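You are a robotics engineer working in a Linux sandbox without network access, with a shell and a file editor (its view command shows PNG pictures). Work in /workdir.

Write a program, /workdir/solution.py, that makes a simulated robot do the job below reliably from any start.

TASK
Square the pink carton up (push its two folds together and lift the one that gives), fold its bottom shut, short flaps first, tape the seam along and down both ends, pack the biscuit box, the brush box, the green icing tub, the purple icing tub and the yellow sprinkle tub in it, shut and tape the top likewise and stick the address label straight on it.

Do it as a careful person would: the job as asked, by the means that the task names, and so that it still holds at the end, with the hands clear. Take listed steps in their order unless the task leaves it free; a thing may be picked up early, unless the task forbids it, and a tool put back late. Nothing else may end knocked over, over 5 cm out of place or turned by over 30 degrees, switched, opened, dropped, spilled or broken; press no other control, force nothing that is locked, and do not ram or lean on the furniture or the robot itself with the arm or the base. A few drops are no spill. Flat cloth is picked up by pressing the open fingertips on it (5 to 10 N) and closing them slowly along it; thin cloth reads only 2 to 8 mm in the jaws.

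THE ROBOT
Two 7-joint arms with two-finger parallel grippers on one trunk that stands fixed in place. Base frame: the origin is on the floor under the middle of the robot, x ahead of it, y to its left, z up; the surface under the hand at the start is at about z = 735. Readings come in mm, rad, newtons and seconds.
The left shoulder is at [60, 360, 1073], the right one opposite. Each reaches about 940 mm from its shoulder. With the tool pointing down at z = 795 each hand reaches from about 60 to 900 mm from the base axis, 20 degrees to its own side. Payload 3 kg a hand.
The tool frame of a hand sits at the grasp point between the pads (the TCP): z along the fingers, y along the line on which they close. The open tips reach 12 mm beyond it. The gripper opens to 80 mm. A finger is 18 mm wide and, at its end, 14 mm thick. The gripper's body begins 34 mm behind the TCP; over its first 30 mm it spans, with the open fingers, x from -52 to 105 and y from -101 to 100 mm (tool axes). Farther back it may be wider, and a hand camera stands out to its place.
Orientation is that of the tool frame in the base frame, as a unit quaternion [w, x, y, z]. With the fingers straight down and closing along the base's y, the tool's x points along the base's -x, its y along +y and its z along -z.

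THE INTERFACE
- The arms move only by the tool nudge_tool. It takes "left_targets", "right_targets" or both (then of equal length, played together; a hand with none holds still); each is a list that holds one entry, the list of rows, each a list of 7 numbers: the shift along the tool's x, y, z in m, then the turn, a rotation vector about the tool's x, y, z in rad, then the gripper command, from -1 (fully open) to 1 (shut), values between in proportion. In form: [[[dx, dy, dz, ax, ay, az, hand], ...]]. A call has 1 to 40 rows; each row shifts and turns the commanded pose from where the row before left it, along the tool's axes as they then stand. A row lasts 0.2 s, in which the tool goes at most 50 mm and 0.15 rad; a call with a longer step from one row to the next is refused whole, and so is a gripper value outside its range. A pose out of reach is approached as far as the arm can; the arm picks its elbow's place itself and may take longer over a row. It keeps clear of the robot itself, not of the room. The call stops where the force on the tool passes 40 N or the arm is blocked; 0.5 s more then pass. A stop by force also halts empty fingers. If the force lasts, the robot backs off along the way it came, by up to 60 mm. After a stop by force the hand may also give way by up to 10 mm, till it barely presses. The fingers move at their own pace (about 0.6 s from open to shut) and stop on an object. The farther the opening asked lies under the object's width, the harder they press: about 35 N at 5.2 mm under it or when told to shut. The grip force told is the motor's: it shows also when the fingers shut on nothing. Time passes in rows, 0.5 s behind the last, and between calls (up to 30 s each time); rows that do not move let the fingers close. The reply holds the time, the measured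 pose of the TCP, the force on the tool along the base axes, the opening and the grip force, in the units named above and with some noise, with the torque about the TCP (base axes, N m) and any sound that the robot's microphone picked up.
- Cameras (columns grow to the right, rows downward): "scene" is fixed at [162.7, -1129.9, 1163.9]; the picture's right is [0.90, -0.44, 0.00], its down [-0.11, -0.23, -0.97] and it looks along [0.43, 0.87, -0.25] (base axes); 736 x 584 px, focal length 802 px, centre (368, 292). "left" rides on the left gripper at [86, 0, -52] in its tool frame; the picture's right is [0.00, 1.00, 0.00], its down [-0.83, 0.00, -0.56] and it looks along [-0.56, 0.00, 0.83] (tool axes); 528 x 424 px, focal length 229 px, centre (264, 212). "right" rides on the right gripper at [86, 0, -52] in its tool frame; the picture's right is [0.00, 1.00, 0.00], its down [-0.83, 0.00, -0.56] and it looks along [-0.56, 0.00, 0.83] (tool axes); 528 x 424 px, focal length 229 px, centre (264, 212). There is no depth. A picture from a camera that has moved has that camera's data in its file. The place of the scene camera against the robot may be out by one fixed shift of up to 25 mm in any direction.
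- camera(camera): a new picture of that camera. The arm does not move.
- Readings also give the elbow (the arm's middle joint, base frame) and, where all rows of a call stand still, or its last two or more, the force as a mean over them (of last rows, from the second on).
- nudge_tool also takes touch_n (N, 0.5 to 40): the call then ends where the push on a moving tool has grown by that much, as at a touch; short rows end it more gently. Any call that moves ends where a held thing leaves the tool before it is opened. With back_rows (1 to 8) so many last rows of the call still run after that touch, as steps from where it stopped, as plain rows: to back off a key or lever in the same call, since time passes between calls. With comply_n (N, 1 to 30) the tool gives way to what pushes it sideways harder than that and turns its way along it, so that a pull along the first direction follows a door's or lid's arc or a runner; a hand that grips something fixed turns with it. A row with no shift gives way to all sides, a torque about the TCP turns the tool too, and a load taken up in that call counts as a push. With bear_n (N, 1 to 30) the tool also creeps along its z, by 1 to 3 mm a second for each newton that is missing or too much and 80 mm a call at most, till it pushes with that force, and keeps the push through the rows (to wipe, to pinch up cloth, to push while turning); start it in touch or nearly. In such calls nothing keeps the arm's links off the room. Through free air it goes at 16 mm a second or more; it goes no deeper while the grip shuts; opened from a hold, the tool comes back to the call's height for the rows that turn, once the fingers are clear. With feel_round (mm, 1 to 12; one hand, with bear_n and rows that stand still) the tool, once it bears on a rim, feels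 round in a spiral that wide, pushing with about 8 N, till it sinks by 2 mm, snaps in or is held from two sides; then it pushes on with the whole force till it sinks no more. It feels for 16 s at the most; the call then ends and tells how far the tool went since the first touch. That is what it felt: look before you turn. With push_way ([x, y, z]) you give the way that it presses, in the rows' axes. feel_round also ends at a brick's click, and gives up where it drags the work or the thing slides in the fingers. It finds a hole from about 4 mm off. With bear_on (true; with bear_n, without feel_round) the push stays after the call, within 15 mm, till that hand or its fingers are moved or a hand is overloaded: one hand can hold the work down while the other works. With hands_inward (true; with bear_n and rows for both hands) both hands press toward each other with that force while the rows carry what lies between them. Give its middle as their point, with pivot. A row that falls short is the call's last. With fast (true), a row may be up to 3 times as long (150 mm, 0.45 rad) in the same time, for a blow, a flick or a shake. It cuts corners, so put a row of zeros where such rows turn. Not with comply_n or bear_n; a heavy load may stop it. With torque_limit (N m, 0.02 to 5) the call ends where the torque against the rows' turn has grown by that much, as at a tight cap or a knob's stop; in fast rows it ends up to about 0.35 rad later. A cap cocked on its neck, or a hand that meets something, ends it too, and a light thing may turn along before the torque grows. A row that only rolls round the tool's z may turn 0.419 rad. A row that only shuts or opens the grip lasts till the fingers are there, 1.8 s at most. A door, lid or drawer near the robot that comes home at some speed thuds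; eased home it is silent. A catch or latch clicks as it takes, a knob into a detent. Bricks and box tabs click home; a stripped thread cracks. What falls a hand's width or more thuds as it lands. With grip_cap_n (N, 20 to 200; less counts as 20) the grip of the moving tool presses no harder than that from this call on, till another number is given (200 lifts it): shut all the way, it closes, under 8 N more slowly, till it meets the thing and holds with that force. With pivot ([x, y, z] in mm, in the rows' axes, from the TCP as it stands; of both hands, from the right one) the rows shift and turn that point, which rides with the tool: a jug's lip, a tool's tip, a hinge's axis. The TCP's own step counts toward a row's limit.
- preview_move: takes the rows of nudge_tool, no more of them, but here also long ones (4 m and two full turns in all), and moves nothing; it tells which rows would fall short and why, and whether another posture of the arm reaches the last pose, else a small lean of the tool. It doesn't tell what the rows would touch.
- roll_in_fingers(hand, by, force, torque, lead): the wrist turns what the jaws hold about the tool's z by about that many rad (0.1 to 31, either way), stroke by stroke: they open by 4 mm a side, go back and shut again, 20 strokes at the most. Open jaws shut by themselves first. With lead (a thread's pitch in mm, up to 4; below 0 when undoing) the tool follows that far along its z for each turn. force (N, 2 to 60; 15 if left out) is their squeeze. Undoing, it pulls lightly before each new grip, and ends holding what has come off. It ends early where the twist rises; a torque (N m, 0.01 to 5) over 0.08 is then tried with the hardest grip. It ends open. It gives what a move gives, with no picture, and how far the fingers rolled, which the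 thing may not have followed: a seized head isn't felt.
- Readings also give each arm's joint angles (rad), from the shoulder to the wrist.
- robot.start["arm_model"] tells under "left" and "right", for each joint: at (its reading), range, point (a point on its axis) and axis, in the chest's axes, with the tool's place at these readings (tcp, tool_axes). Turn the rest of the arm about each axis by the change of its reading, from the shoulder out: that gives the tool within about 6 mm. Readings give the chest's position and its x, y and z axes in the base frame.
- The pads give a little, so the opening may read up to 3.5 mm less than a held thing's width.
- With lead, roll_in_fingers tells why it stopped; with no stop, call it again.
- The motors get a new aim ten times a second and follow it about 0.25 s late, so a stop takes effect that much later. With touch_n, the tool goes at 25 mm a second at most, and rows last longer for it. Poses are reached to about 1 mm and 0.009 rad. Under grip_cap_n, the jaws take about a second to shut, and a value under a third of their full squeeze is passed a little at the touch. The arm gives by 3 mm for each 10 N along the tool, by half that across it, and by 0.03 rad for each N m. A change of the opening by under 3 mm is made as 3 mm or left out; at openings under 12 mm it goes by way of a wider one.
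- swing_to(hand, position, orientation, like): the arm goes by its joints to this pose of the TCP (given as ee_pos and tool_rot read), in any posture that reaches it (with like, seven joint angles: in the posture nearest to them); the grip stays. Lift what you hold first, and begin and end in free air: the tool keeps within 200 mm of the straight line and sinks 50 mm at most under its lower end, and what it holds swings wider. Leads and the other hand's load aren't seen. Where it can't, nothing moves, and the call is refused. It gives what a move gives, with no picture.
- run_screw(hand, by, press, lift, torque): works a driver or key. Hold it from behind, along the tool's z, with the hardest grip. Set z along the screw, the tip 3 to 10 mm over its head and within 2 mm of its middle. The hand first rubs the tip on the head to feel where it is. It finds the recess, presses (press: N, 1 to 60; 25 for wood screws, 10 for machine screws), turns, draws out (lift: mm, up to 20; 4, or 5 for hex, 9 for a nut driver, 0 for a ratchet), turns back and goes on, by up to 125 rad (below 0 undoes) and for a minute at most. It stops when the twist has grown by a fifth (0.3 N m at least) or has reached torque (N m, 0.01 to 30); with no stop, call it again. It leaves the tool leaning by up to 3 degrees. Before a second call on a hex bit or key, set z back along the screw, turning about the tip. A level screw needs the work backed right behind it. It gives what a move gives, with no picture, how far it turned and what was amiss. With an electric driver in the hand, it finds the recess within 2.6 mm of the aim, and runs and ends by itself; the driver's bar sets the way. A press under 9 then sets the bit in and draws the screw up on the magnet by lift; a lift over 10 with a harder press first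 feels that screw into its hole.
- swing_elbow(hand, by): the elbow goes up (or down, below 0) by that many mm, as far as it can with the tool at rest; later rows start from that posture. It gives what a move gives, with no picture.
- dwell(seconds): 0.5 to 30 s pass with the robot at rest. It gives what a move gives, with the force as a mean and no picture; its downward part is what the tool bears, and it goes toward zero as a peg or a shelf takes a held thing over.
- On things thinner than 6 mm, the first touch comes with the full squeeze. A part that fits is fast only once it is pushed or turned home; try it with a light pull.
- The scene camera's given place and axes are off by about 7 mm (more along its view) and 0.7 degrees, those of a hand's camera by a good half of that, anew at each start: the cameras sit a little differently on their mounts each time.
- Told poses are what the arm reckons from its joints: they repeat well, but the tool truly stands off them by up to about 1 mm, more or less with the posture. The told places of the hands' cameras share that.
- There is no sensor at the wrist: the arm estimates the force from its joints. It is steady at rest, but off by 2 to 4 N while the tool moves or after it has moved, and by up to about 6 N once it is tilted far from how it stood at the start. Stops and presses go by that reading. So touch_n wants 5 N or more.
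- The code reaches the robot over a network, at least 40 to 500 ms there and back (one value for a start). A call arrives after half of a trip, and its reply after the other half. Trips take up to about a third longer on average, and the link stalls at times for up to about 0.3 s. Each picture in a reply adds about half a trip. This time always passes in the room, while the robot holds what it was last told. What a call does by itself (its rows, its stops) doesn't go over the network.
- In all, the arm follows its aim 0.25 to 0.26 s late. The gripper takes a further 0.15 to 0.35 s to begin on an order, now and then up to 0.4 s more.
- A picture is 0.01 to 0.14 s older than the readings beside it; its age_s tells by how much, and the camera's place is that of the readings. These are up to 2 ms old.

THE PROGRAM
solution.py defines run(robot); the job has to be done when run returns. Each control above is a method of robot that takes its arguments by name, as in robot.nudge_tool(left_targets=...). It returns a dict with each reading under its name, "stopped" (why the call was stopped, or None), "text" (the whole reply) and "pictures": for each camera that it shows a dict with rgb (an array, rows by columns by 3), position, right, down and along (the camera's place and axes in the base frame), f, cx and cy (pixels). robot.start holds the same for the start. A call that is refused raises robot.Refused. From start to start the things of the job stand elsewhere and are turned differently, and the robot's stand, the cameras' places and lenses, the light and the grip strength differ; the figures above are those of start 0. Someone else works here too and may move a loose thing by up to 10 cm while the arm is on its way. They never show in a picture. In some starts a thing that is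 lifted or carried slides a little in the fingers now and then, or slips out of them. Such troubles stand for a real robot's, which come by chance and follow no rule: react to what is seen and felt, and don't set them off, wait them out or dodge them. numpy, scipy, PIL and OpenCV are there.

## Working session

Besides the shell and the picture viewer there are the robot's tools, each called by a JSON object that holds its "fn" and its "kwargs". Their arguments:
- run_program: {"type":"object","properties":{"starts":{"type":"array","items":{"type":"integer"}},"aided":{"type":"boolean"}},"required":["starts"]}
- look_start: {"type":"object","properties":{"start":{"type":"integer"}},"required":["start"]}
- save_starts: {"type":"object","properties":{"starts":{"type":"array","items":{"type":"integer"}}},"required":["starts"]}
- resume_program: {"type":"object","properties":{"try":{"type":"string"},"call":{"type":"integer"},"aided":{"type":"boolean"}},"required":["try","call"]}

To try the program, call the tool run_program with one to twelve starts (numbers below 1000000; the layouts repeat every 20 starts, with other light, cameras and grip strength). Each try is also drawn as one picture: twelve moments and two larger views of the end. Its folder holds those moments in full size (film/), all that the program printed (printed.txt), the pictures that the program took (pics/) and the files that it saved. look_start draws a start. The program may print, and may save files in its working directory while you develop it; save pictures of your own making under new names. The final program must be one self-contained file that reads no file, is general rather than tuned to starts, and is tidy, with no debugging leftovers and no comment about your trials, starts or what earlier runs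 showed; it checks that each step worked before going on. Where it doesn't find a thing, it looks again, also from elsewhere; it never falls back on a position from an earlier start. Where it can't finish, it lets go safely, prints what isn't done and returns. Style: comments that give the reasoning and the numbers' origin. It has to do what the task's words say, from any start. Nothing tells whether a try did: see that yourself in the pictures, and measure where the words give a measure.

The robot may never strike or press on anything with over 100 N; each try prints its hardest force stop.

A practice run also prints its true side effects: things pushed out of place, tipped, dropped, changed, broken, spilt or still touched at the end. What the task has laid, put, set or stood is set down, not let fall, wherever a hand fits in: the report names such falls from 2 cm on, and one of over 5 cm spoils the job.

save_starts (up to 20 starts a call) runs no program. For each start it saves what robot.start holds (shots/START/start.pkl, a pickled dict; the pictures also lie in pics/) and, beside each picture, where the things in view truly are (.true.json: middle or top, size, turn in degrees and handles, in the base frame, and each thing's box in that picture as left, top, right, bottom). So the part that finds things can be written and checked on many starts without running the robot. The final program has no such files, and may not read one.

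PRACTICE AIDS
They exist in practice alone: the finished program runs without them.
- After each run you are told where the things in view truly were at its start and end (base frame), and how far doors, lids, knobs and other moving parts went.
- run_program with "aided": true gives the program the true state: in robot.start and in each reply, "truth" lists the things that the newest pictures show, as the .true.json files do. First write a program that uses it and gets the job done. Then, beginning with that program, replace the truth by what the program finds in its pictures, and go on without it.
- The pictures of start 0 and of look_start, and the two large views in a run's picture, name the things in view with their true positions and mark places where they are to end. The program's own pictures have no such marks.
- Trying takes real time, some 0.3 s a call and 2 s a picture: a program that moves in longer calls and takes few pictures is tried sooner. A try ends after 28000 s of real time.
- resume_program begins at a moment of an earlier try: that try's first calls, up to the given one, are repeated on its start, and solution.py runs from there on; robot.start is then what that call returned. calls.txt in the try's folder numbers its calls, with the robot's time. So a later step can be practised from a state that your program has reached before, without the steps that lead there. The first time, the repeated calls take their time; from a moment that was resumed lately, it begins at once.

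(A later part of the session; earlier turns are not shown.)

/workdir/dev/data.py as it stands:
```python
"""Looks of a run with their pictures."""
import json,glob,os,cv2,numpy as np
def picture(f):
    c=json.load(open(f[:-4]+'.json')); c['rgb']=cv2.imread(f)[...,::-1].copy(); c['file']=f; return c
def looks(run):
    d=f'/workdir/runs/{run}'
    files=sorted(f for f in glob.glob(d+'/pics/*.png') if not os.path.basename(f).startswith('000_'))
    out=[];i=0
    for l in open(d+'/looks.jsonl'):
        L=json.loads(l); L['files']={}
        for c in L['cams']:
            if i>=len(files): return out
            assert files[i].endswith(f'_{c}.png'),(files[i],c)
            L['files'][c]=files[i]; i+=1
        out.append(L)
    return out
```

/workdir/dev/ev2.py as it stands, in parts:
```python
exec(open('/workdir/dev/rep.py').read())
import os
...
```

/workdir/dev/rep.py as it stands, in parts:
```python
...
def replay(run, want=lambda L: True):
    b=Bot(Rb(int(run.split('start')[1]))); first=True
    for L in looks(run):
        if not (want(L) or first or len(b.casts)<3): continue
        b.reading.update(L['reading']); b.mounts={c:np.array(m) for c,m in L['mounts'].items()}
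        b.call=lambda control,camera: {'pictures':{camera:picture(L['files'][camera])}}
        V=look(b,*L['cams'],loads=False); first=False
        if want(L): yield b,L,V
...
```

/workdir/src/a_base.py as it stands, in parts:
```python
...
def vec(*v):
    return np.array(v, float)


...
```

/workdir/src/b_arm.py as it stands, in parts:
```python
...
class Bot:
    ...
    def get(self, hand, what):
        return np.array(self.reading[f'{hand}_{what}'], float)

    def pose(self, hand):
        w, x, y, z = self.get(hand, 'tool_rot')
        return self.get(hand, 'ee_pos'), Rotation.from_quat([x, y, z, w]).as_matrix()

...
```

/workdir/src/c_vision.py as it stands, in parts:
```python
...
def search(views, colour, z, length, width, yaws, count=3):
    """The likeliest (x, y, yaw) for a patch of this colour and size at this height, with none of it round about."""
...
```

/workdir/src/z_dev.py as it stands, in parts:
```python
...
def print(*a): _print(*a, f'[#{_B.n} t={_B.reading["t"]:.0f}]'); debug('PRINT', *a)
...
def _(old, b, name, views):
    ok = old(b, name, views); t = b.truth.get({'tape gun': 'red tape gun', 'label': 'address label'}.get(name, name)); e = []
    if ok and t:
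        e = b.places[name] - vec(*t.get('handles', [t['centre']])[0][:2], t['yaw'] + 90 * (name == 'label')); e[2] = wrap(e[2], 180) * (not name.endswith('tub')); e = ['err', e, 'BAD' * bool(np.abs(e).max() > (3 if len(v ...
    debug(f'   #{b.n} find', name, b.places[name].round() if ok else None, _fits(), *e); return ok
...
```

```bash
cd /workdir; lg(){ grep -v "heard: rip" runs/084_start$1/log.txt | awk "/^ *#$2 /{p=1} /^ *#$3 /{p=0} p" | cut -c1-190; }; echo "## 143"; lg 143 308 327; echo; lg 143 501 516; echo "## 156"; lg 156 160 205;  echo "## 151"; lg 151 372 382
```

```text
## 143
   #308 find purple icing tub [681. 390.  -0.] 1.00/38 err [-0.3 -0.1 -0. ] 
#309 570s close_in<fetch L[680 390 910] F[ 0 -1  5] w65.5
   #310 find purple icing tub [681. 390.  -0.] 0.97/37 err [-0.4 -0.2 -0. ] 
#311 572s close_in<fetch L[681 389 817] F[-1 -1  4] w65.5
   #312 find purple icing tub [680. 390.  -0.] 0.95/40 err [-0.8  0.1 -0. ] 
#313 573s fetch<pack L[681 389 817] F[-1 -1  4] w65.5
#314 576s fetch<pack L[681 389 772] F[0 0 6] w65.5
#315 578s jaws<take L[680 389 772] F[ 0 -1  5] w46.5
   >> the purple icing tub has slipped out of the hand
PRINT While packing the purple icing tub: the purple icing tub has slipped out of the hand.
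#316 583s ready<rest L[ 480  300 1140] F[1 0 2] w0.0
#317 584s ready<rest R[ 480 -299 1139] F[0 0 1] w55.9
   #320 carton [484. -32.  88.   2. -74. -75. -70. -71.] 0.90/354 err [ 0.5  0.5  0.2 -0.3] true [-73. -72. -70. -71.] 
   #320 find purple icing tub [644. 398.  -0.] 0.99/67 err [0.1 1.  0. ] 
   #320 find yellow sprinkle tub [531. 250.  -1.] 0.47/36 0.46/35 err [ 1.8  0.7 -0. ] 
   #320 find biscuit box [782. 118.  71.] 0.97/73 err [-0.4 -1.3  0. ] 
   #320 find brush box [ 745. -156.   79.] 0.89/79 err [ 1.9 -0.6  0.3] 
   #320 find tape gun [ 520. -404.    3.] 0.87/214 err [ 1.1 -1.2  0.5] 
   #320 find label [728. 268. -10.] 1.00/70 err [-0.  -1.3 -0.6] 
#321 589s ready<rest R[ 580 -420 1199] F[-1  0  0] w55.9
#322 590s ready<fetch L[ 480  300 1140] F[ 1 -1  3] w65.5
   route left 2 -45
#323 592s ready<fetch L[ 480  301 1250] F[-2 -1  2] w65.5
#324 594s ready<fetch L[ 573  359 1008] F[ 0 -2  2] w65.5
   >> the left wrist leant on something, up to 14 N
   >> stopped (left hand): the arm was blocked; the commanded pose is now the measured one
PRINT While packing the purple icing tub: stopped (left hand): the arm was blocked; the commanded pose is now the measured one.
#325 596s ready<rest R[ 480 -300 1140] F[-1  1  0] w55.9
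#326 598s ready<rest L[ 480  300 1140] F[0 0 3] w65.5
   #329 carton [484. -32.  88.   2. -74. -75. -70. -71.] 0.92/358 err [ 0.4  0.5  0.3 -0.4] true [-73. -72. -70. -71.] 
   #329 find purple icing tub [644. 398.   1.] 1.00/68 err [0.1 1.1 0. ] 
   #329 find yellow sprinkle tub [531. 250.   0.] 0.45/34 0.47/36 err [ 1.7  0.6 -0. ] 
   #329 find biscuit box [782. 117.  71.] 0.97/73 err [-0.2 -1.7  0.4] 
   #329 find brush box [ 745. -156.   79.] 0.81/73 err [ 1.8 -0.6  0.3] 
   #329 find tape gun [ 520. -404.    3.] 0.89/220 err [ 1.1 -1.1  0.4] 
   #329 find label [728. 268.  -9.] 1.00/70 err [ 0.1 -0.6 -0.3] 
#330 603s ready<rest R[ 580 -421 1200] F[1 1 0] w55.9
   route left 2 -48
#331 604s ready<fetch L[ 479  300 1250] F[-1 -1  3] w65.5
#332 608s ready<fetch L[ 644  398 1012] F[-1 -2  4] w65.5
#333 609s close_in<fetch L[ 644  399 1012] F[ 0 -2  4] w65.5
   #334 find purple icing tub [643. 396.   1.] 1.00/38 err [-0.5 -0.6  0. ] 
#335 610s close_in<fetch L[643 397 912] F[-1  0  4] w65.5
   #336 find purple icing tub [644. 396.   1.] 0.89/34 err [-0.5 -0.9  0. ] 
#337 612s close_in<fetch L[643 396 816] F[-1 -2  4] w65.5
   #338 find purple icing tub [643. 396.   1.] 0.93/39 err [-1.4 -0.6  0. ] 
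#339 613s fetch<pack L[642 397 816] F[ 0 -2  4] w65.5
#340 616s fetch<pack L[642 397 772] F[ 1 -2  2] w65.5
#341 618s jaws<take L[642 397 772] F[ 1 -2  2] w46.7
#342 620s fetch<pack L[ 642  396 1012] F[ 0 -1  2] w46.7
   route left 2 -39
#343 622s ready<stow L[ 642  397 1123] F[-1 -1  2] w46.7
#344 626s ready<stow L[ 448  -45 1000] F[ 0 -1  2] w46.7
   #347 carton [484. -31.  88.   2. -74. -75. -71. -73.] 0.88/364 err [ 0.5  1.1  0.1 -0.6] true [-73. -72. -70. -71.] 
#348 628s stow<pack L[447 -44 899] F[-2 -1  2] w46.7
#349 629s stow<pack L[447 -44 846] F[-2 -3  2] w46.7
#350 632s stow<pack L[447 -44 796] F[ 0 -2  3] w46.7
#351 634s jaws<let_go L[448 -44 796] F[ 0 -3  4] w56.6
#352 636s stow<pack L[447 -44 899] F[0 0 1] w56.6
#353 637s stow<pack L[ 448  -44 1000] F[0 0 2] w56.6
   #354 inside purple icing tub True [-20. -38. 759.] tilt 7
===== packing the yellow sprinkle tub 354 637.4 cpu 31
#355 640s ready<fetch L[448 -44 999] F[0 0 3] w65.7
#356 642s ready<fetch L[ 531  250 1012] F[-2 -3  2] w65.7
#357 643s close_in<fetch L[ 530  250 1011] F[-2 -3  2] w65.7
   #358 find yellow sprinkle tub [530. 250.   1.] 1.00/38 err [ 0.6  1.4 -0. ] 
#359 645s close_in<fetch L[529 250 911] F[-2 -1  2] w65.7
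   #360 find yellow sprinkle tub [529. 251.  -0.] 0.66/25 0.68/26 err [ 0.3  1.5 -0. ] 
#361 646s close_in<fetch L[529 251 816] F[0 0 3] w65.7
   #362 find yellow sprinkle tub [530. 251.   0.] 0.86/38 err [ 0.7  2.  -0. ] 
#363 648s fetch<pack L[529 251 816] F[0 0 2] w65.7
#364 650s fetch<pack L[529 250 770] F[-1 -1  3] w65.7
#365 652s jaws<take L[529 250 770] F[-1 -1  3] w46.5
#366 655s fetch<pack L[ 529  250 1011] F[0 0 1] w46.5
#367 660s ready<stow L[ 485  -13 1000] F[1 0 3] w46.5
   #370 carton [484. -32.  88.   2. -74. -75. -71. -72.] 0.87/337 err [ 0.7  0.6 -0.  -0.4] true [-73. -72. -70. -71.] 
#371 662s stow<pack L[485 -14 899] F[ 2 -1  4] w46.5
#372 664s stow<pack L[485 -15 846] F[ 0 -1  3] w46.5
#373 666s stow<pack L[484 -14 796] F[ 0 -1  3] w46.5
#374 668s jaws<let_go L[484 -14 796] F[ 0 -1  4] w56.6
#375 670s stow<pack L[484 -14 900] F[0 1 4] w56.6
#376 672s stow<pack L[ 484  -14 1000] F[-1  0  5] w56.6
   #377 inside yellow sprinkle tub True [ 23.   0. 759.] tilt 7
===== packing the biscuit box 377 671.7 cpu 33
#378 674s ready<fetch L[ 484  -14 1000] F[-1  0  5] w69.5
#379 676s ready<fetch L[ 720  118 1007] F[-1  0  4] w69.5
#380 677s close_in<fetch L[ 720  117 1007] F[-2 -1  4] w69.5
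   #381 find biscuit box [784. 119.  72.] 0.87/40 err [1.7 0.3 0.6] 
#382 678s close_in<fetch L[783 120 908] F[-1  0  4] w69.5
   #383 find biscuit box [784. 119.  72.] 0.87/53 err [1.8 0.4 0.6] 
#384 680s close_in<fetch L[784 120 813] F[ 1 -1  2] w69.5
   #385 find biscuit box [784. 119.  72.] 0.92/88 err [ 2.1 -0.1  0.6] 
#386 681s fetch<pack L[784 120 812] F[ 1 -1  2] w69.5
#387 684s fetch<pack L[784 121 767] F[0 0 4] w69.5
#388 686s jaws<take L[784 120 767] F[1 0 4] w50.7
#389 689s fetch<pack L[ 720  119 1007] F[-1  1  2] w50.7
#390 693s ready<stow L[ 484  -32 1000] F[ 0 -1  1] w50.7
   #393 carton [484. -31.  88.   1. -73. -74. -70. -72.] 0.92/402 err [ 0.4  1.1  0.3 -1.2] true [-73. -72. -70. -71.] 
#394 695s stow<pack L[484 -31 900] F[-2 -1  2] w50.7
#395 696s stow<pack L[484 -31 860] F[-2 -1  0] w50.7
#396 699s stow<pack L[484 -31 810] F[-1 -3  3] w50.7
#397 701s jaws<let_go L[484 -31 810] F[-1 -3  3] w59.9
#398 703s stow<pack L[484 -31 900] F[ 0 -1  4] w59.9
#399 704s stow<pack L[ 484  -31 1000] F[-1  0  1] w59.9
   #400 inside biscuit box True [  0.   1. 795.] tilt 0
===== packing the brush box 400 703.9 cpu 35
   ready score 0.1
#401 707s ready<rest L[ 579  420 1200] F[0 1 3] w59.9
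#402 708s ready<fetch R[ 580 -420 1199] F[0 0 0] w51.9
#403 710s ready<fetch R[ 720 -155  989] F[0 0 0] w51.9
#404 711s close_in<fetch R[ 720 -155  990] F[ 1 -1  0] w51.9
   #405 find brush box [ 746. -155.   79.] 1.00/55 err [ 2.9 -0.1  0.1] 
#406 713s close_in<fetch R[ 746 -156  890] F[ 0 -1  0] w51.9
   #407 find brush box [ 746. -155.   79.] 1.00/78 err [2.8 0.2 0.1] 
#408 715s close_in<fetch R[ 746 -155  795] F[-1  1  1] w51.9
   #409 find brush box [ 745. -156.   79.] 1.00/109 err [ 2.3 -0.8  0.1] 
#410 716s fetch<pack R[ 746 -156  795] F[-1  1  0] w51.9
#411 718s fetch<pack R[ 746 -155  750] F[0 0 0] w51.9
#412 720s jaws<take R[ 746 -156  750] F[0 0 0] w32.5
#413 723s fetch<pack R[ 720 -157  990] F[-1  0 -1] w32.5
#414 726s ready<stow R[484 -30 999] F[0 1 0] w32.5
   #417 carton [483. -30.  88.   2. -73. -73. -73. -71.] 0.81/374 err [-0.3  1.7  0.1 -0.2] true [-73. -72. -70. -71.] 
#418 728s stow<pack R[482 -30 900] F[-1  1  0] w32.5
#419 730s stow<pack R[483 -30 878] F[-1  1  1] w32.5
#420 732s stow<pack R[483 -30 828] F[-1  0  1] w32.5
#421 734s jaws<let_go R[483 -30 828] F[-1  0  0] w42.6
#422 736s stow<pack R[483 -30 900] F[-1  1  0] w42.6
#423 737s stow<pack R[ 482  -31 1000] F[0 0 0] w42.6
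   #424 inside brush box True [  0.  -0. 822.] tilt 0
===== folding the top shut 424 737.0 cpu 36
   #424 work_place [510. -55.] 
#425 739s ready<shove R[ 482  -31 1000] F[-1  0  0] w79.4
#426 744s ready<shove R[538 -32 948] F[-1  0  0] w79.4
   #429 carton [484. -32.  88.   2. -74. -72. -69. -71.] 0.77/288 err [ 0.4  0.2  0.1 -0.5] true [-73. -72. -70. -71.] 
#430 747s shove<shut_top R[538 -34 827] F[ 0 -1  1] w79.4
#431 749s shove<shut_top R[568 -36 828] F[-1  0  0] w79.4
#432 750s shove<shut_top R[568 -35 947] F[-1  0  0] w79.4
   #435 carton [510. -36.  90.   2. -74. -72. -69. -71.] 0.78/305 err [ 0.4  0.2  0.1 -0.4] true [-73. -72. -70. -71.] 
#436 753s ready<rest R[ 580 -420 1200] F[0 0 0] w79.4
#437 754s ready<shove L[ 580  420 1200] F[0 0 2] w79.8
#438 756s ready<shove L[ 509 -120  948] F[-2 -1  2] w79.8
   #441 carton [510. -35.  90.   2. -74. -73. -70. -72.] 0.85/297 err [ 0.9  1.1  0.1 -0.5] true [ nan -72. -70. -71.] 
#442 759s shove<shut_top L[ 511 -119  829] F[ 0 -1  4] w79.8
#443 761s shove<shut_top L[ 510 -144  828] F[ 1 -3  4] w79.8
#444 762s shove<shut_top L[ 512 -143  948] F[-1  0  3] w79.8
   #447 carton [514. -54.  88.   1. -74. -73. -69. -72.] 0.87/302 err [ 0.2  0.5  0.2 -0.7] true [ nan -72. -70. -71.] 
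   #447 work_place [510. -55.] 
#448 765s ready<begin L[ 511 -143  949] F[-1 -1  3] w49.8 R[ 580 -420 1200] F[0 1 1] w49.6
#449 768s ready<begin L[520 212 910] F[-1 -1  3] w49.8
#450 771s ready<begin R[ 507 -318  910] F[0 0 0] w49.6
   #453 carton [514. -53.  88.   2. -74. -74. -73. -72.] 0.75/200 0.75/200 0.75/200 err [ 0.4  1.4  0.  -0.7] true [-73. -72. -70. -71.] 
#454 775s begin<fold_short L[521 152 849] F[1 0 3] w49.8 R[ 507 -259  850] F[ 0 -1  1] w49.6
#455 782s fold_short<shut L[516  19 892] F[-2  0  4] w49.8 R[ 512 -125  893] F[-1 -1  2] w49.6
   #458 carton [512. -53.  89.   1.  44.  45. -69. -72.] 0.65/320 0.65/320 0.66/328 err [-0.2  1.4  0.8 -1. ] true [ 45.  46. -70. -71.] 
#459 786s fold_short<shut L[513   6 850] F[-1 -2  6] w49.8 R[ 512 -111  852] F[0 0 4] w49.6
#460 789s fold_short<shut L[513  28 811] F[-1 -4  4] w49.8 R[ 512 -133  812] F[0 3 2] w49.6
#461 798s dwell<fold_short
#462 803s fold_short<shut L[514   6 969] F[-1 -1  3] w49.8 R[ 512 -111  971] F[-1 -1  0] w49.6
#463 805s ready<begin L[514   6 969] F[-1 -1  3] w79.8 R[ 512 -111  971] F[-1 -1  0] w79.4
#464 807s ready<begin L[ 480  300 1140] F[-1 -2  3] w79.8
#465 812s ready<begin L[685  42 971] F[-1 -1  4] w79.8
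#466 815s ready<begin R[ 338 -147  967] F[0 0 0] w79.4
   #469 carton [513. -55.  88.   2.  92.  92. -69. -72.] 0.93/535 err [ 0.6 -0.8 -0.   0.1] true [ 96.  93. -70. -71.] 
#470 819s begin<fold_long L[686 -24 862] F[-1  0  3] w79.8 R[340 -87 858] F[-1  0  0] w79.4
#471 823s fold_long<shut L[623 -21 911] F[ 2 -1  1] w80.0 R[403 -89 910] F[-4  1  0] w79.6
#472 828s fold_long<shut L[564 -20 864] F[-1 -2  9] w79.8 R[465 -91 863] F[ 2 -1  8] w79.4
#473 829s fold_long<shut L[562 -20 859] F[ 5 -2 10] w79.6 R[466 -91 857] F[-4  0  9] w79.4
#474 838s dwell<fold_long
#475 841s fold_long<shut L[ 568  -20 1000] F[-1 -1  2] w79.8 R[459 -91 999] F[ 0 -1  0] w79.4
#476 843s ready<rest L[ 567  -18 1110] F[ 0 -2  4] w79.8
#477 847s ready<rest L[ 480  300 1140] F[-1 -3  2] w79.8
#478 849s ready<rest R[ 480 -300 1140] F[ 0 -1  0] w79.4
   #481 carton [513. -55.  88.   2.  92.  92.  90.  36.] 0.83/454 err [-0.6 -1.3  0.3  0. ] true [96. 93. 30. 35.] 
===== taping the top 481 848.6 cpu 41
   #484 carton [513. -55.  88.   2.  92.  92.  90.  36.] 0.82/452 err [-0.5 -1.4  0.3  0. ] true [96. 93. 30. 35.] 
   #484 taped False 
   #487 carton [513. -55.  88.   2.  92.  92.  91.  36.] 0.83/453 err [-0.5 -1.3  0.3  0. ] true [96. 93. 30. 35.] 
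   #487 work_place [510. -55.] 
#488 853s ready<take_gun R[ 480 -300 1140] F[-1  0  0] w49.6
#489 855s ready<take_gun R[ 575 -400 1014] F[-1  0  1] w49.6
#490 856s close_in<take_gun R[ 575 -401  884] F[-2 -1  0] w49.6
   #491 find tape gun [ 519. -405.    3.] 0.84/128 err [-0.4 -2.3  0.4] 
#492 858s close_in<take_gun R[ 574 -402  818] F[-1  0  1] w49.6
   #493 find tape gun [ 521. -405.    3.] 0.86/136 err [ 2.  -1.9  0.3] 
#494 860s take_gun<seal R[ 577 -402  793] F[-1 -1  0] w49.6
#495 862s take_gun<seal R[ 577 -402  764] F[-1  0  0] w49.6
#496 864s jaws<take R[ 577 -402  764] F[-2  1  0] w21.9
#497 866s take_gun<seal R[ 577 -402  783] F[-2 -1 -4] w21.9
#498 868s take_gun<seal R[ 576 -403 1013] F[-1  0 -4] w21.9
   ready score 0.1
#499 870s ready<rest L[ 580  420 1200] F[ 0 -2  3] w79.8
#500 876s ready<lay R[ 507 -254 1152] F[-1  0 -5] w21.9
#501 879s ready<hold_flaps L[ 515   20 1028] F[-1  0  0] w79.8
   #503 carton [514. -53.  89.   2.  92.  92.  91.  35.] 0.79/307 err [ 0.8  0.5  0.7 -0.3] true [96. 93. 30. 35.] 
#504 881s hold_flaps<lay L[502  23 955] F[ 0 -1  2] w79.8
#505 887s hold_flaps<lay L[517  22 856] F[-2 -2 13] w79.2
#506 890s hold_flaps<lay L[517  34 854] F[ 0 -2 14] w79.8
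   #508 carton [515. -55.  88.   2.  92.  92.  90.  90.] 0.77/165 err [ 0.6 -1.4  0.5  0.2] true [96. 93. 90. 90.] 
#509 893s jaws<hold_flaps L[517  34 853] F[ 0 -2 14] w55.9
#510 896s up_right_wall<lay R[ 515 -222 1000] F[-1  0  5] w22.8
   >> stopped in row 11 (right hand): the force on the tool passed its limit at 40 N (the readings are from after the stop); the commanded pose is now the measured one
#511 898s lift<withdraw L[517  34 928] F[-2 -2  2] w55.9
#512 899s lift<withdraw R[ 515 -222 1073] F[-2  0 -5] w21.9
   ready score 0.1
#513 904s ready<rest L[ 580  421 1200] F[ 0 -2  2] w55.9
#514 905s lay<seal R[ 509 -271 1151] F[-1  0 -4] w21.9
   >> heard: snap
PRINT While taping the top: stopped in row 11 (right hand): the force on the tool passed its limit at 40 N (the readings are from after the stop); the commanded pose is now the measured one.
#515 911s ready<put_gun_back R[ 576 -402 1014] F[-1  0 -3] w21.9
   #517 held tape gun [0. 0. 0.] 0.07/5 0.05/4 0.06/4 true [ 72.8   0.2 -16.4]
#518 915s put_gun_back<seal R[ 576 -401  794] F[-1  0 -4] w21.9
#519 918s put_gun_back<seal R[ 577 -402  768] F[-1 -1  1] w21.9
#520 920s jaws<let_go R[ 577 -402  768] F[0 1 0] w50.0
#521 924s put_gun_back<seal R[ 577 -402  885] F[0 1 0] w50.0
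#522 925s put_gun_back<seal R[ 577 -402 1013] F[0 0 1] w50.0
#523 927s ready<rest L[ 480  300 1139] F[ 1 -1  3] w55.9
#524 929s ready<rest R[ 480 -300 1140] F[1 1 0] w50.0
   #527 carton [515. -52.  88.   2.  92.  92.  90.  90.] 0.76/430 err [ 0.  -1.  -0.1 -0.6] true [96. 93. 41. 40.] 
   #527 find tape gun [ 598. -405.    3.] 0.16/39 0.89/226 err [ 2.6 -0.9 -0.3] 
   #527 find label [728. 268.  -9.] 1.00/70 err [ 0.  -1.4 -0.3] 
   #530 carton [515. -52.  88.   1.  92.  92.  90.  90.] 0.77/429 err [ 0.  -0.8 -0.2 -0.8] true [96. 93. 41. 40.] 
   #530 taped False 
   #533 carton [515. -52.  88.   2.  92.  92.  40.  42.] 0.86/466 err [ 0.  -0.8 -0.1 -0.6] true [96. 93. 41. 40.] 
   #533 work_place [510. -55.] 
#534 934s ready<take_gun R[ 652 -402 1014] F[-1  0  1] w50.0
#535 935s close_in<take_gun R[ 654 -402  885] F[0 0 0] w50.0
   #536 find tape gun [ 596. -406.    3.] 0.84/129 err [ 0.6 -2.  -0.2] 
< truncated lines 229-402 >
...24 929s ready<rest R[ 480 -300 1140] F[1 1 0] w50.0
   #527 carton [515. -52.  88.   2.  92.  92.  90.  90.] 0.76/430 err [ 0.  -1.  -0.1 -0.6] true [96. 93. 41. 40.] 
   #527 find tape gun [ 598. -405.    3.] 0.16/39 0.89/226 err [ 2.6 -0.9 -0.3] 
   #527 find label [728. 268.  -9.] 1.00/70 err [ 0.  -1.4 -0.3] 
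   #530 carton [515. -52.  88.   1.  92.  92.  90.  90.] 0.77/429 err [ 0.  -0.8 -0.2 -0.8] true [96. 93. 41. 40.] 
   #530 taped False 
   #533 carton [515. -52.  88.   2.  92.  92.  40.  42.] 0.86/466 err [ 0.  -0.8 -0.1 -0.6] true [96. 93. 41. 40.] 
   #533 work_place [510. -55.] 
#534 934s ready<take_gun R[ 652 -402 1014] F[-1  0  1] w50.0
#535 935s close_in<take_gun R[ 654 -402  885] F[0 0 0] w50.0
   #536 find tape gun [ 596. -406.    3.] 0.84/129 err [ 0.6 -2.  -0.2] 
#537 937s close_in<take_gun R[ 651 -404  820] F[ 0 -1  1] w50.0
   #538 find tape gun [ 598. -406.    3.] 0.84/133 err [ 3.  -1.8 -0.3] BAD
#539 939s take_gun<seal R[ 654 -404  794] F[ 0 -1  1] w50.0
#540 941s take_gun<seal R[ 654 -405  764] F[0 0 0] w50.0
#541 943s jaws<take R[ 654 -404  764] F[-1  0  0] w21.9
#542 945s take_gun<seal R[ 654 -405  783] F[-1 -1 -4] w21.9
#543 948s take_gun<seal R[ 652 -404 1014] F[-1  0 -4] w21.9
   ready score 0.1
#544 950s ready<rest L[ 580  420 1200] F[ 0 -4  2] w55.9
#545 955s ready<lay R[ 507 -252 1152] F[-1  0 -4] w21.9
#546 956s ready<hold_flaps L[ 580  419 1200] F[ 0 -1  2] w79.8
#547 959s ready<hold_flaps L[ 516   21 1029] F[-1 -1  1] w79.8
   #549 carton [515. -51.  88.   2.  92.  92.  41.  41.] 0.79/299 err [ 0.7  0.6 -0.  -0.4] true [96. 93. 41. 40.] 
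#550 960s hold_flaps<lay L[510  26 955] F[-2 -2  4] w79.8
#551 966s hold_flaps<lay L[519  26 856] F[ 0 -1 13] w79.2
#552 969s hold_flaps<lay L[518  38 853] F[-2 -3 15] w79.8
   #554 carton [515. -52.  88.   2.  92.  92.  90.  90.] 0.76/172 err [ 0.6 -1.   0.1  0.1] true [96. 93. 90. 90.] 
#555 972s jaws<hold_flaps L[520  38 853] F[-3 -2 14] w55.9
#556 975s up_right_wall<lay R[ 509 -218  975] F[-2 -1 -4] w21.9
   #558 held tape gun [-5.1 -1.3  0.1] 0.46/77 0.45/75 0.46/78 true [-2.4  0.3  0.9]
#559 978s up_right_wall<lay R[ 507 -195  969] F[ 0 -2 -6] w21.9
#560 980s up_right_wall<lay R[ 508 -191  969] F[-1 -4 -5] w21.9
#561 981s up_right_wall<lay R[ 507 -191  969] F[-1 -6 -5] w21.9
#562 982s up_right_wall<lay R[ 508 -191  968] F[-2 -5 -5] w21.9
#563 984s up_right_wall<lay R[ 508 -190  969] F[-2 -4 -5] w21.9
#564 985s up_right_wall<lay R[ 508 -190  969] F[-1 -3 -5] w21.9
#565 987s up_right_wall<lay R[ 508 -191  979] F[-1 -6 -6] w21.9
#566 989s up_right_wall<lay R[ 508 -191  988] F[-2 -5 -6] w21.9
#567 991s up_right_wall<lay R[ 507 -190  999] F[-1 -4 -4] w21.9
#568 993s up_right_wall<lay R[ 508 -191 1009] F[-1 -5 -5] w21.9
#569 996s up_right_wall<lay R[ 508 -192 1040] F[-1  0 -6] w21.9
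   #571 carton [513. -31.  86.   1.  92.  92.  90.  90.] 0.78/102 err [-0.1 -2.7 -0.1 -1.2] true [96. 93. 90. 90.] 
#572 1001s along_seam<lay R[ 504 -126 1040] F[-2  1 -4] w21.9
#573 1003s press<along_seam R[ 504 -126 1039] F[-2  0 -4] w21.9
#574 1004s press<along_seam R[ 504 -126 1038] F[-2  0 -4] w21.9
#575 1005s press<along_seam R[ 504 -126 1036] F[-1  0 -6] w21.9
#576 1006s press<along_seam R[ 504 -126 1035] F[-1  0 -5] w21.9
#577 1008s press<along_seam R[ 504 -127 1033] F[-1 -1 -5] w21.9
#578 1009s press<along_seam R[ 504 -125 1032] F[-1  0 -3] w21.9
#579 1010s press<along_seam R[ 504 -125 1032] F[-1  0  2] w21.9
#580 1013s along_seam<lay R[ 506 -100 1031] F[-1 -2  5] w21.9
#581 1015s along_seam<lay R[ 508  -70 1032] F[ 0 -1  5] w21.9
#582 1018s along_seam<lay R[ 510  -21 1031] F[-1 -2  4] w21.9
#583 1021s along_seam<lay L[520  58 879] F[-1 -2  3] w55.9
#584 1023s along_seam<lay L[630 208 979] F[-1 -4  1] w55.9
   ready score 0.1
#585 1027s ready<rest L[ 579  420 1200] F[ 0 -2  1] w55.9
#586 1030s along_seam<lay R[ 513   19 1032] F[-1 -2  4] w21.9
#587 1033s along_seam<lay R[ 516   69 1032] F[ 0 -1  6] w21.9
#588 1038s along_seam<lay R[526 229 936] F[-2  1 -6] w21.9
   #590 carton [515. -26.  86.   1.  92.  92.  90.  90.] 0.84/148 err [ 1.1  2.5  0.3 -1.2] true [96. 93. 90. 90.] 
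#591 1040s ready<bear L[ 580  420 1199] F[0 0 3] w79.8
#592 1044s ready<bear L[611 -44 957] F[0 0 2] w79.8
#593 1046s bear<down_left_wall L[571 -42 871] F[-1 -1  0] w79.8
#594 1049s bear<down_left_wall L[572 -42 853] F[-3 -1 15] w80.0
   #596 carton [513. -29.  86.   2.  92.  92.  90.  90.] 0.86/311 err [-0.5 -0.7 -0.3 -0.6] true [96. 93. 90. 90.] 
#597 1055s down_left_wall<lay R[529 263 905] F[-2  0 -4] w21.9
#598 1056s press<down_left_wall R[529 261 905] F[-2 -1 -6] w21.9
#599 1058s press<down_left_wall R[529 260 905] F[-1  0 -5] w21.9
#600 1059s press<down_left_wall R[529 258 905] F[-1  0 -6] w21.9
#601 1060s press<down_left_wall R[529 257 905] F[-1  0 -6] w21.9
#602 1062s press<down_left_wall R[528 256 905] F[-1  2 -5] w21.9
#603 1063s press<down_left_wall R[528 256 906] F[ 0  5 -6] w21.9
#604 1065s down_left_wall<lay R[527 255 895] F[-1  6 -5] w21.9
#605 1067s down_left_wall<lay R[527 255 885] F[-1  6 -6] w21.9
#606 1069s down_left_wall<lay R[527 255 876] F[-2  5 -4] w21.9
#607 1071s down_left_wall<lay R[527 254 865] F[-1  6 -5] w21.9
#608 1073s cut<down_left_wall R[526 245 882] F[-2  7 -6] w21.9
   >> heard: snap, rip
#609 1078s down_left_wall<lay R[526 232 938] F[-1  0 -6] w21.9
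#610 1080s down_left_wall<lay L[610 -43 956] F[ 1 -1  1] w79.8
   ready score 0.1
#611 1085s ready<rest L[ 580  420 1200] F[ 0 -1  2] w79.8
#612 1092s down_left_wall<lay R[ 492 -250 1148] F[-1  0 -4] w21.9
   >> heard: snap
#613 1097s ready<put_gun_back R[ 654 -404 1013] F[ 0  0 -4] w21.9
   #615 held tape gun [ 0.1  2.  -0.8] 0.79/42 true [-2.4 -0.2  1.2]
#616 1100s put_gun_back<seal R[ 654 -403  792] F[-1  0 -4] w21.9
#617 1104s put_gun_back<seal R[ 654 -402  764] F[-1  0 -2] w21.9
#618 1106s jaws<let_go R[ 654 -402  764] F[0 0 1] w50.0
#619 1109s put_gun_back<seal R[ 652 -403  882] F[-1 -1 -1] w50.0
#620 1110s put_gun_back<seal R[ 652 -403 1012] F[1 0 0] w50.0
#621 1112s ready<rest L[ 480  299 1140] F[ 0 -1  2] w79.8
#622 1114s ready<rest R[ 480 -300 1139] F[0 0 1] w50.0
   #625 carton [514. -29.  86.   2.  92.  92.  90.  90.] 0.79/456 err [ 0.2 -0.6 -0.1 -0.5] true [96. 93. 90. 90.] 
   #625 taped True 
===== sticking the label on 625 1113.8 cpu 47
   #628 label_on_top None 0.00/0 0.00/0 0.00/0
   #628 work_place [510. -55.] 
#629 1117s ready<rest R[ 580 -420 1199] F[0 0 0] w50.0
#630 1119s ready<peel L[ 480  299 1140] F[ 1 -1  2] w49.8
#631 1122s ready<peel L[630 276 946] F[ 1 -2  6] w49.8
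#632 1123s close_in<peel L[630 277 946] F[ 1 -1  5] w49.8
   #633 find label [730. 269.  -9.] 0.98/48 err [ 1.9 -0.4  0.1] 
#634 1126s close_in<peel L[632 277 851] F[-1 -2  3] w49.8
   #635 find label [731. 268.  -9.] 1.00/59 err [ 2.5 -1.1  0.3] 
#636 1127s peel<stick_label L[632 277 851] F[-1 -1  3] w49.8
#637 1130s peel<stick_label L[682 269 823] F[0 0 2] w49.8
#638 1132s jaws<peel L[682 269 823] F[ 2 -2  4] w13.9
#639 1134s peel<stick_label L[682 268 833] F[ 1 -2  4] w0.4
#640 1136s peel<stick_label L[663 272 871] F[ 3 -1  4] w0.4
#641 1140s peel<stick_label L[ 543   21 1042] F[0 0 3] w0.4
#642 1142s ready<lay_label R[ 580 -420 1200] F[0 0 0] w35.9
#643 1145s ready<lay_label R[ 538 -145  997] F[ 0 -1  0] w35.9
   #645 carton [515. -28.  86.   2.  92.  92.  90.  90.] 0.76/275 err [ 1.5  0.9  0.4 -0.7] true [96. 93. 90. 90.] 
#646 1148s lay_label<stick_label L[540 -45 973] F[ 0 -2  3] w0.4
#647 1154s lay_label<stick_label L[543  10 874] F[-1 -6  4] w0.4
#648 1156s press<lay_label R[546 -81 867] F[0 0 0] w35.9
#649 1158s press<lay_label R[546 -81 855] F[0 0 1] w35.9
   >> stopped in row 1 (right hand): the force on the tool changed by as much as was asked; the commanded pose now lies on the row's line, as far along as the tool got
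#650 1159s press<lay_label R[546 -81 855] F[0 0 8] w35.9
#651 1160s lay_label<stick_label R[544 -81 866] F[-1 -1 -1] w35.9
#652 1161s press<lay_label R[545 -65 866] F[-1  0  0] w35.9
#653 1162s press<lay_label R[545 -65 855] F[-1 -2  1] w35.9
   >> stopped in row 1 (right hand): the force on the tool changed by as much as was asked; the commanded pose now lies on the row's line, as far along as the tool got
#654 1164s press<lay_label R[546 -65 855] F[-1 -2  8] w35.9
#655 1166s jaws<let_go L[543  11 872] F[ 1 -2  4] w8.7
#656 1169s lay_label<stick_label L[545  36 892] F[ 1 -2  3] w8.7
#657 1171s lay_label<stick_label L[ 549   72 1039] F[-1  0  4] w8.7
#658 1172s lay_label<stick_label R[546 -65 866] F[ 0  1 -1] w35.9
   ready score 0.1
#659 1176s ready<rest L[ 580  421 1200] F[ 1 -2  2] w8.7
#660 1178s press<rub_label R[547 -38 864] F[0 0 0] w35.9
#661 1180s press<rub_label R[547 -38 852] F[0 0 1] w35.9
   >> stopped in row 1 (right hand): the force on the tool changed by as much as was asked; the commanded pose now lies on the row's line, as far along as the tool got
#662 1181s press<rub_label R[548 -38 852] F[-2 -1  7] w35.9
#663 1182s rub_label<stick_label R[548 -37 865] F[0 0 0] w35.9
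#664 1183s press<rub_label R[550 -11 864] F[0 0 1] w35.9
#665 1185s press<rub_label R[550 -11 853] F[-1  0  1] w35.9
   >> stopped in row 1 (right hand): the force on the tool changed by as much as was asked; the commanded pose now lies on the row's line, as far along as the tool got
#666 1186s press<rub_label R[550 -11 853] F[-1 -2  6] w35.9
#667 1187s rub_label<stick_label R[548 -12 864] F[ 0  0 -1] w35.9
#668 1188s press<rub_label R[550  14 864] F[ 0 -1 -1] w35.9
#669 1190s press<rub_label R[550  15 853] F[-1  0  1] w35.9
   >> stopped in row 1 (right hand): the force on the tool changed by as much as was asked; the commanded pose now lies on the row's line, as far along as the tool got
#670 1191s press<rub_label R[551  15 852] F[-3 -2  7] w35.9
#671 1192s rub_label<stick_label R[551  13 864] F[1 1 0] w35.9
#672 1194s press<rub_label R[545 -70 864] F[ 0 -1  0] w35.9
#673 1196s press<rub_label R[546 -70 852] F[0 1 1] w35.9
   >> stopped in row 1 (right hand): the force on the tool changed by as much as was asked; the commanded pose now lies on the row's line, as far along as the tool got
#674 1197s press<rub_label R[546 -70 852] F[ 0 -1  6] w35.9
#675 1198s rub_label<stick_label R[545 -69 864] F[-1 -1  0] w35.9
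#676 1199s rub_label<stick_label R[ 545  -70 1014] F[0 0 0] w35.9
#677 1201s ready<rest L[ 480  300 1140] F[-2 -1  2] w8.7
#678 1204s ready<rest R[ 480 -300 1140] F[-1  1  0] w35.9
   #681 label_on_top [548.2 -21.5  86.4] 0.81/74
PRINT label at [ 8.2 32.8  0. ]
PRINT The carton is packed, taped and labelled.
## 156
#160 341s ready<bear L[ 605  -32 1029] F[ 3 -2  0] w79.9
#161 343s bear<down_left_wall L[565 -33 944] F[2 0 0] w79.9
#162 346s bear<down_left_wall L[566 -33 927] F[ 1 -2 15] w79.9
   #164 carton [505. -26.  91.  -3.  92.  92.  90.  90.] 0.82/343 err [-0.4 -1.9 -1.3 -0.8] true [91. 92. 90. 90.] 
#165 353s down_left_wall<lay R[503 267 976] F[ 0  0 -2] w21.8
#166 354s press<down_left_wall R[503 265 975] F[-1 -1 -3] w21.8
#167 356s press<down_left_wall R[504 264 976] F[-1  0 -2] w21.8
#168 357s press<down_left_wall R[502 263 976] F[ 0  4 -2] w21.8
#169 358s press<down_left_wall R[503 263 976] F[-1  5 -1] w21.8
#170 361s down_left_wall<lay R[502 262 965] F[1 3 1] w22.1
#171 363s down_left_wall<lay R[502 262 956] F[1 4 0] w22.1
#172 365s down_left_wall<lay R[502 261 946] F[ 2  6 -1] w22.1
#173 367s down_left_wall<lay R[502 260 936] F[ 2  5 -1] w22.1
#174 370s cut<down_left_wall R[502 251 952] F[ 1  6 -5] w22.1
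#175 372s cut<down_left_wall R[503 232 979] F[ 0  5 -5] w22.1
#176 375s cut<down_left_wall R[ 503  210 1001] F[ 0  3 -5] w22.1
#177 376s cut<down_left_wall R[ 503  197 1011] F[ 0  3 -5] w22.1
#178 378s cut<down_left_wall R[ 504  189 1016] F[ 1  4 -3] w22.1
#179 380s cut<down_left_wall R[ 503  182 1022] F[ 1  4 -2] w22.1
   >> heard: snap
#180 383s down_left_wall<lay R[ 503  236 1010] F[-1  0 -3] w22.1
#181 386s down_left_wall<lay L[ 605  -31 1029] F[ 0 -3  0] w79.9
   ready score 0.1
#182 389s ready<rest L[ 580  420 1200] F[ 3 -2 -2] w79.9
#183 397s down_left_wall<lay R[ 506 -248 1226] F[-1 -1 -4] w22.1
#184 403s ready<put_gun_back R[ 448 -365 1014] F[ 1  1 -3] w22.1
   #186 held tape gun [ 0.   0.5 -1.3] 0.86/32 true [1.1 0.  1. ]
#187 408s put_gun_back<seal R[ 450 -363  793] F[ 1  1 -3] w22.1
#188 411s put_gun_back<seal R[ 450 -364  765] F[ 1  0 -4] w22.1
#189 413s jaws<let_go R[ 450 -364  765] F[ 2  0 -1] w49.9
#190 416s put_gun_back<seal R[ 450 -364  883] F[ 1  2 -1] w49.9
#191 418s put_gun_back<seal R[ 449 -364 1014] F[ 0  1 -2] w49.9
#192 420s ready<rest L[ 479  300 1140] F[2 0 1] w79.9
#193 423s ready<rest R[ 480 -300 1140] F[ 0 -1  0] w49.9
   #196 carton [509. -25.  92.  -2.  92.  92.  90.  90.] 0.83/412 err [ 2.1 -0.9 -0.7 -0.1] true [90. 92. 90. 90.] 
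   #196 taped False 
PRINT While taping the bottom: the tape does not run along the seam and down both ends.
   #199 carton [509. -25.  92.  -2.  92.  92.  90.  90.] 0.84/411 err [ 2.1 -0.9 -0.7 -0. ] true [90. 92. 90. 90.] 
   #199 find green icing tub [ 657. -197.   -0.] 0.53/65 0.53/65 err [ 2.  -0.7  0. ] 
   #199 find purple icing tub None 0.34/27 0.34/27 0.34/27 0.00/0 0.03/1
   #199 find yellow sprinkle tub [508. 418.   0.] 0.79/62 err [1.9 1.9 0. ] 
   #199 find biscuit box None 0.22/19 0.41/24 0.41/24 0.08/2 0.57/16 0.57/16 0.57/16 0.57/16 0.15/4 0.41/14 0.38/13 0.38/9
   #199 find brush box [689. -50.  81.] 0.49/48 0.49/48 0.31/31 0.49/48 err [ 0.2 -1.3 -0.2] 
   #199 find tape gun [ 394. -374.   10.] 0.73/168 0.73/169 0.85/58 0.73/169 0.85/58 0.73/169 0.87/59 err [-2.3 -1.  -0.5] 
   #199 find label [667. 294. -11.] 0.66/45 0.66/45 0.40/12 0.21/18 err [ 1.9 -0.1  0.5] 
#200 431s ready<survey L[ 488  165 1110] F[ 1 -1  0] w79.9
#201 434s ready<survey R[ 489 -214 1110] F[2 0 0] w49.9
   #203 find purple icing tub None 0.33/39 0.32/38 0.31/37 0.00/0 0.32/12 0.22/8 0.00/0 0.03/1
   #203 find biscuit box None 0.34/46 0.23/23 0.38/14 0.23/3 0.81/13 0.81/13 0.88/14 0.44/8 0.39/13 0.46/11 0.39/12 0.36/17 0.57/16 0.57/16 0.57/16 0.57/16 0.15/4 0.41/14 0.38/13 0.38/9
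#204 440s ready<survey L[ 599  165 1080] F[ 0 -2  0] w79.9
## 151
#372 722s ready<fetch R[720 -88 989] F[-2  2 -2] w52.0
#373 723s close_in<fetch R[720 -85 991] F[-2  2 -2] w52.0
   #374 find brush box [800. -85.  75.] 1.00/50 err [0.6 0.5 0.1] 
#375 725s close_in<fetch R[800 -83 892] F[-2  1 -2] w52.0
   #376 find brush box [799. -85.  75.] 1.00/74 err [0.3 0.2 0.1] 
#377 727s close_in<fetch R[799 -84 796] F[-3  1  0] w52.0
   #378 find brush box [799. -85.  75.] 1.00/107 err [ 0.4 -0.2  0.1] 
#379 729s fetch<pack R[799 -84 796] F[-3  2  0] w52.0
#380 732s fetch<pack R[800 -85 755] F[0 0 0] w52.0
   >> stopped in row 9 (right hand): the force on the tool changed by as much as was asked; the commanded pose now lies on the row's line, as far along as the tool got
PRINT While packing the brush box: the hand meets something above the brush box.
#381 735s lift<withdraw R[798 -82 934] F[-2  0 -3] w52.0
```

```bash
cd /workdir; sed -n '/see_held/,/^@/p' src/z_dev.py | cut -c1-250; cat > /tmp/a19.py <<'EOF'
exec(open('/workdir/dev/rep.py').read())
ims=[]
for b,L,V in replay('084_start143', lambda L: 500<L['n']<520):
    t=L['truth'].get('red tape gun'); p,R=b.pose('right')
    print(L['n'],L['cams'],p,t and (vec(*t['handles'][0])-p)@R)
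    ims+=[cv2.resize(picture(L['files'][c])['rgb'][...,::-1].copy(),(520,412)) for c in L['cams']]
cv2.imwrite('/tmp/o.png',np.vstack([np.hstack(ims[0::2]),np.hstack(ims[1::2])]))
EOF
python3 /tmp/a19.py; grep -h "held tape" runs/07[678]*/log.txt runs/084*/log.txt | awk '{print $0}' | python3 -c "
import sys,re
import numpy as np
T=[np.array(re.search(r'true \[(.*)\]',l)[1].split(),float) for l in sys.stdin if 'true [' in l]
T=np.array(T); print(len(T)); np.set_printoptions(suppress=True); print(T[(np.abs(T[:,0])>5)|(np.abs(T[:,1])>5)|(np.abs(T[:,2])>4)])"
```

```text
@_wrap(G, 'see_held')
def _(old, b, hand, *c):
    s = old(b, hand, *c); name, place, grip = b.held[hand]; t = b.truth.get({'tape gun': 'red tape gun'}.get(name, name)); p, R = b.pose(hand); e = []
    if t: e = ['true', grip[1].T @ (vec(*place[:2], TABLE + (GOODS[name][2] / 2 if name in GOODS else 29)) - grip[0]) - R.T @ (vec(*t.get('handles', [t['centre']])[0]) - p)]
    debug(f'   #{b.n} held', name, s, _fits(), *e); return s
@_wrap(G, 'lies_inside')
503 ['scene', 'left'] [ 507.3 -254.4 1152.1] [ 55.    0.6 -18.1]
508 ['scene', 'left'] [ 507.2 -254.5 1152.1] [ 55.1  -0.6 -17.9]
517 ['scene', 'left'] [ 575.6 -401.9 1013.5] [-20.2  -0.2   0.3]
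136
[[ 72.8   0.2 -16.4]
 [ -4.8  -0.6 -13.7]
 [  0.4   0.7 -16.8]]
```

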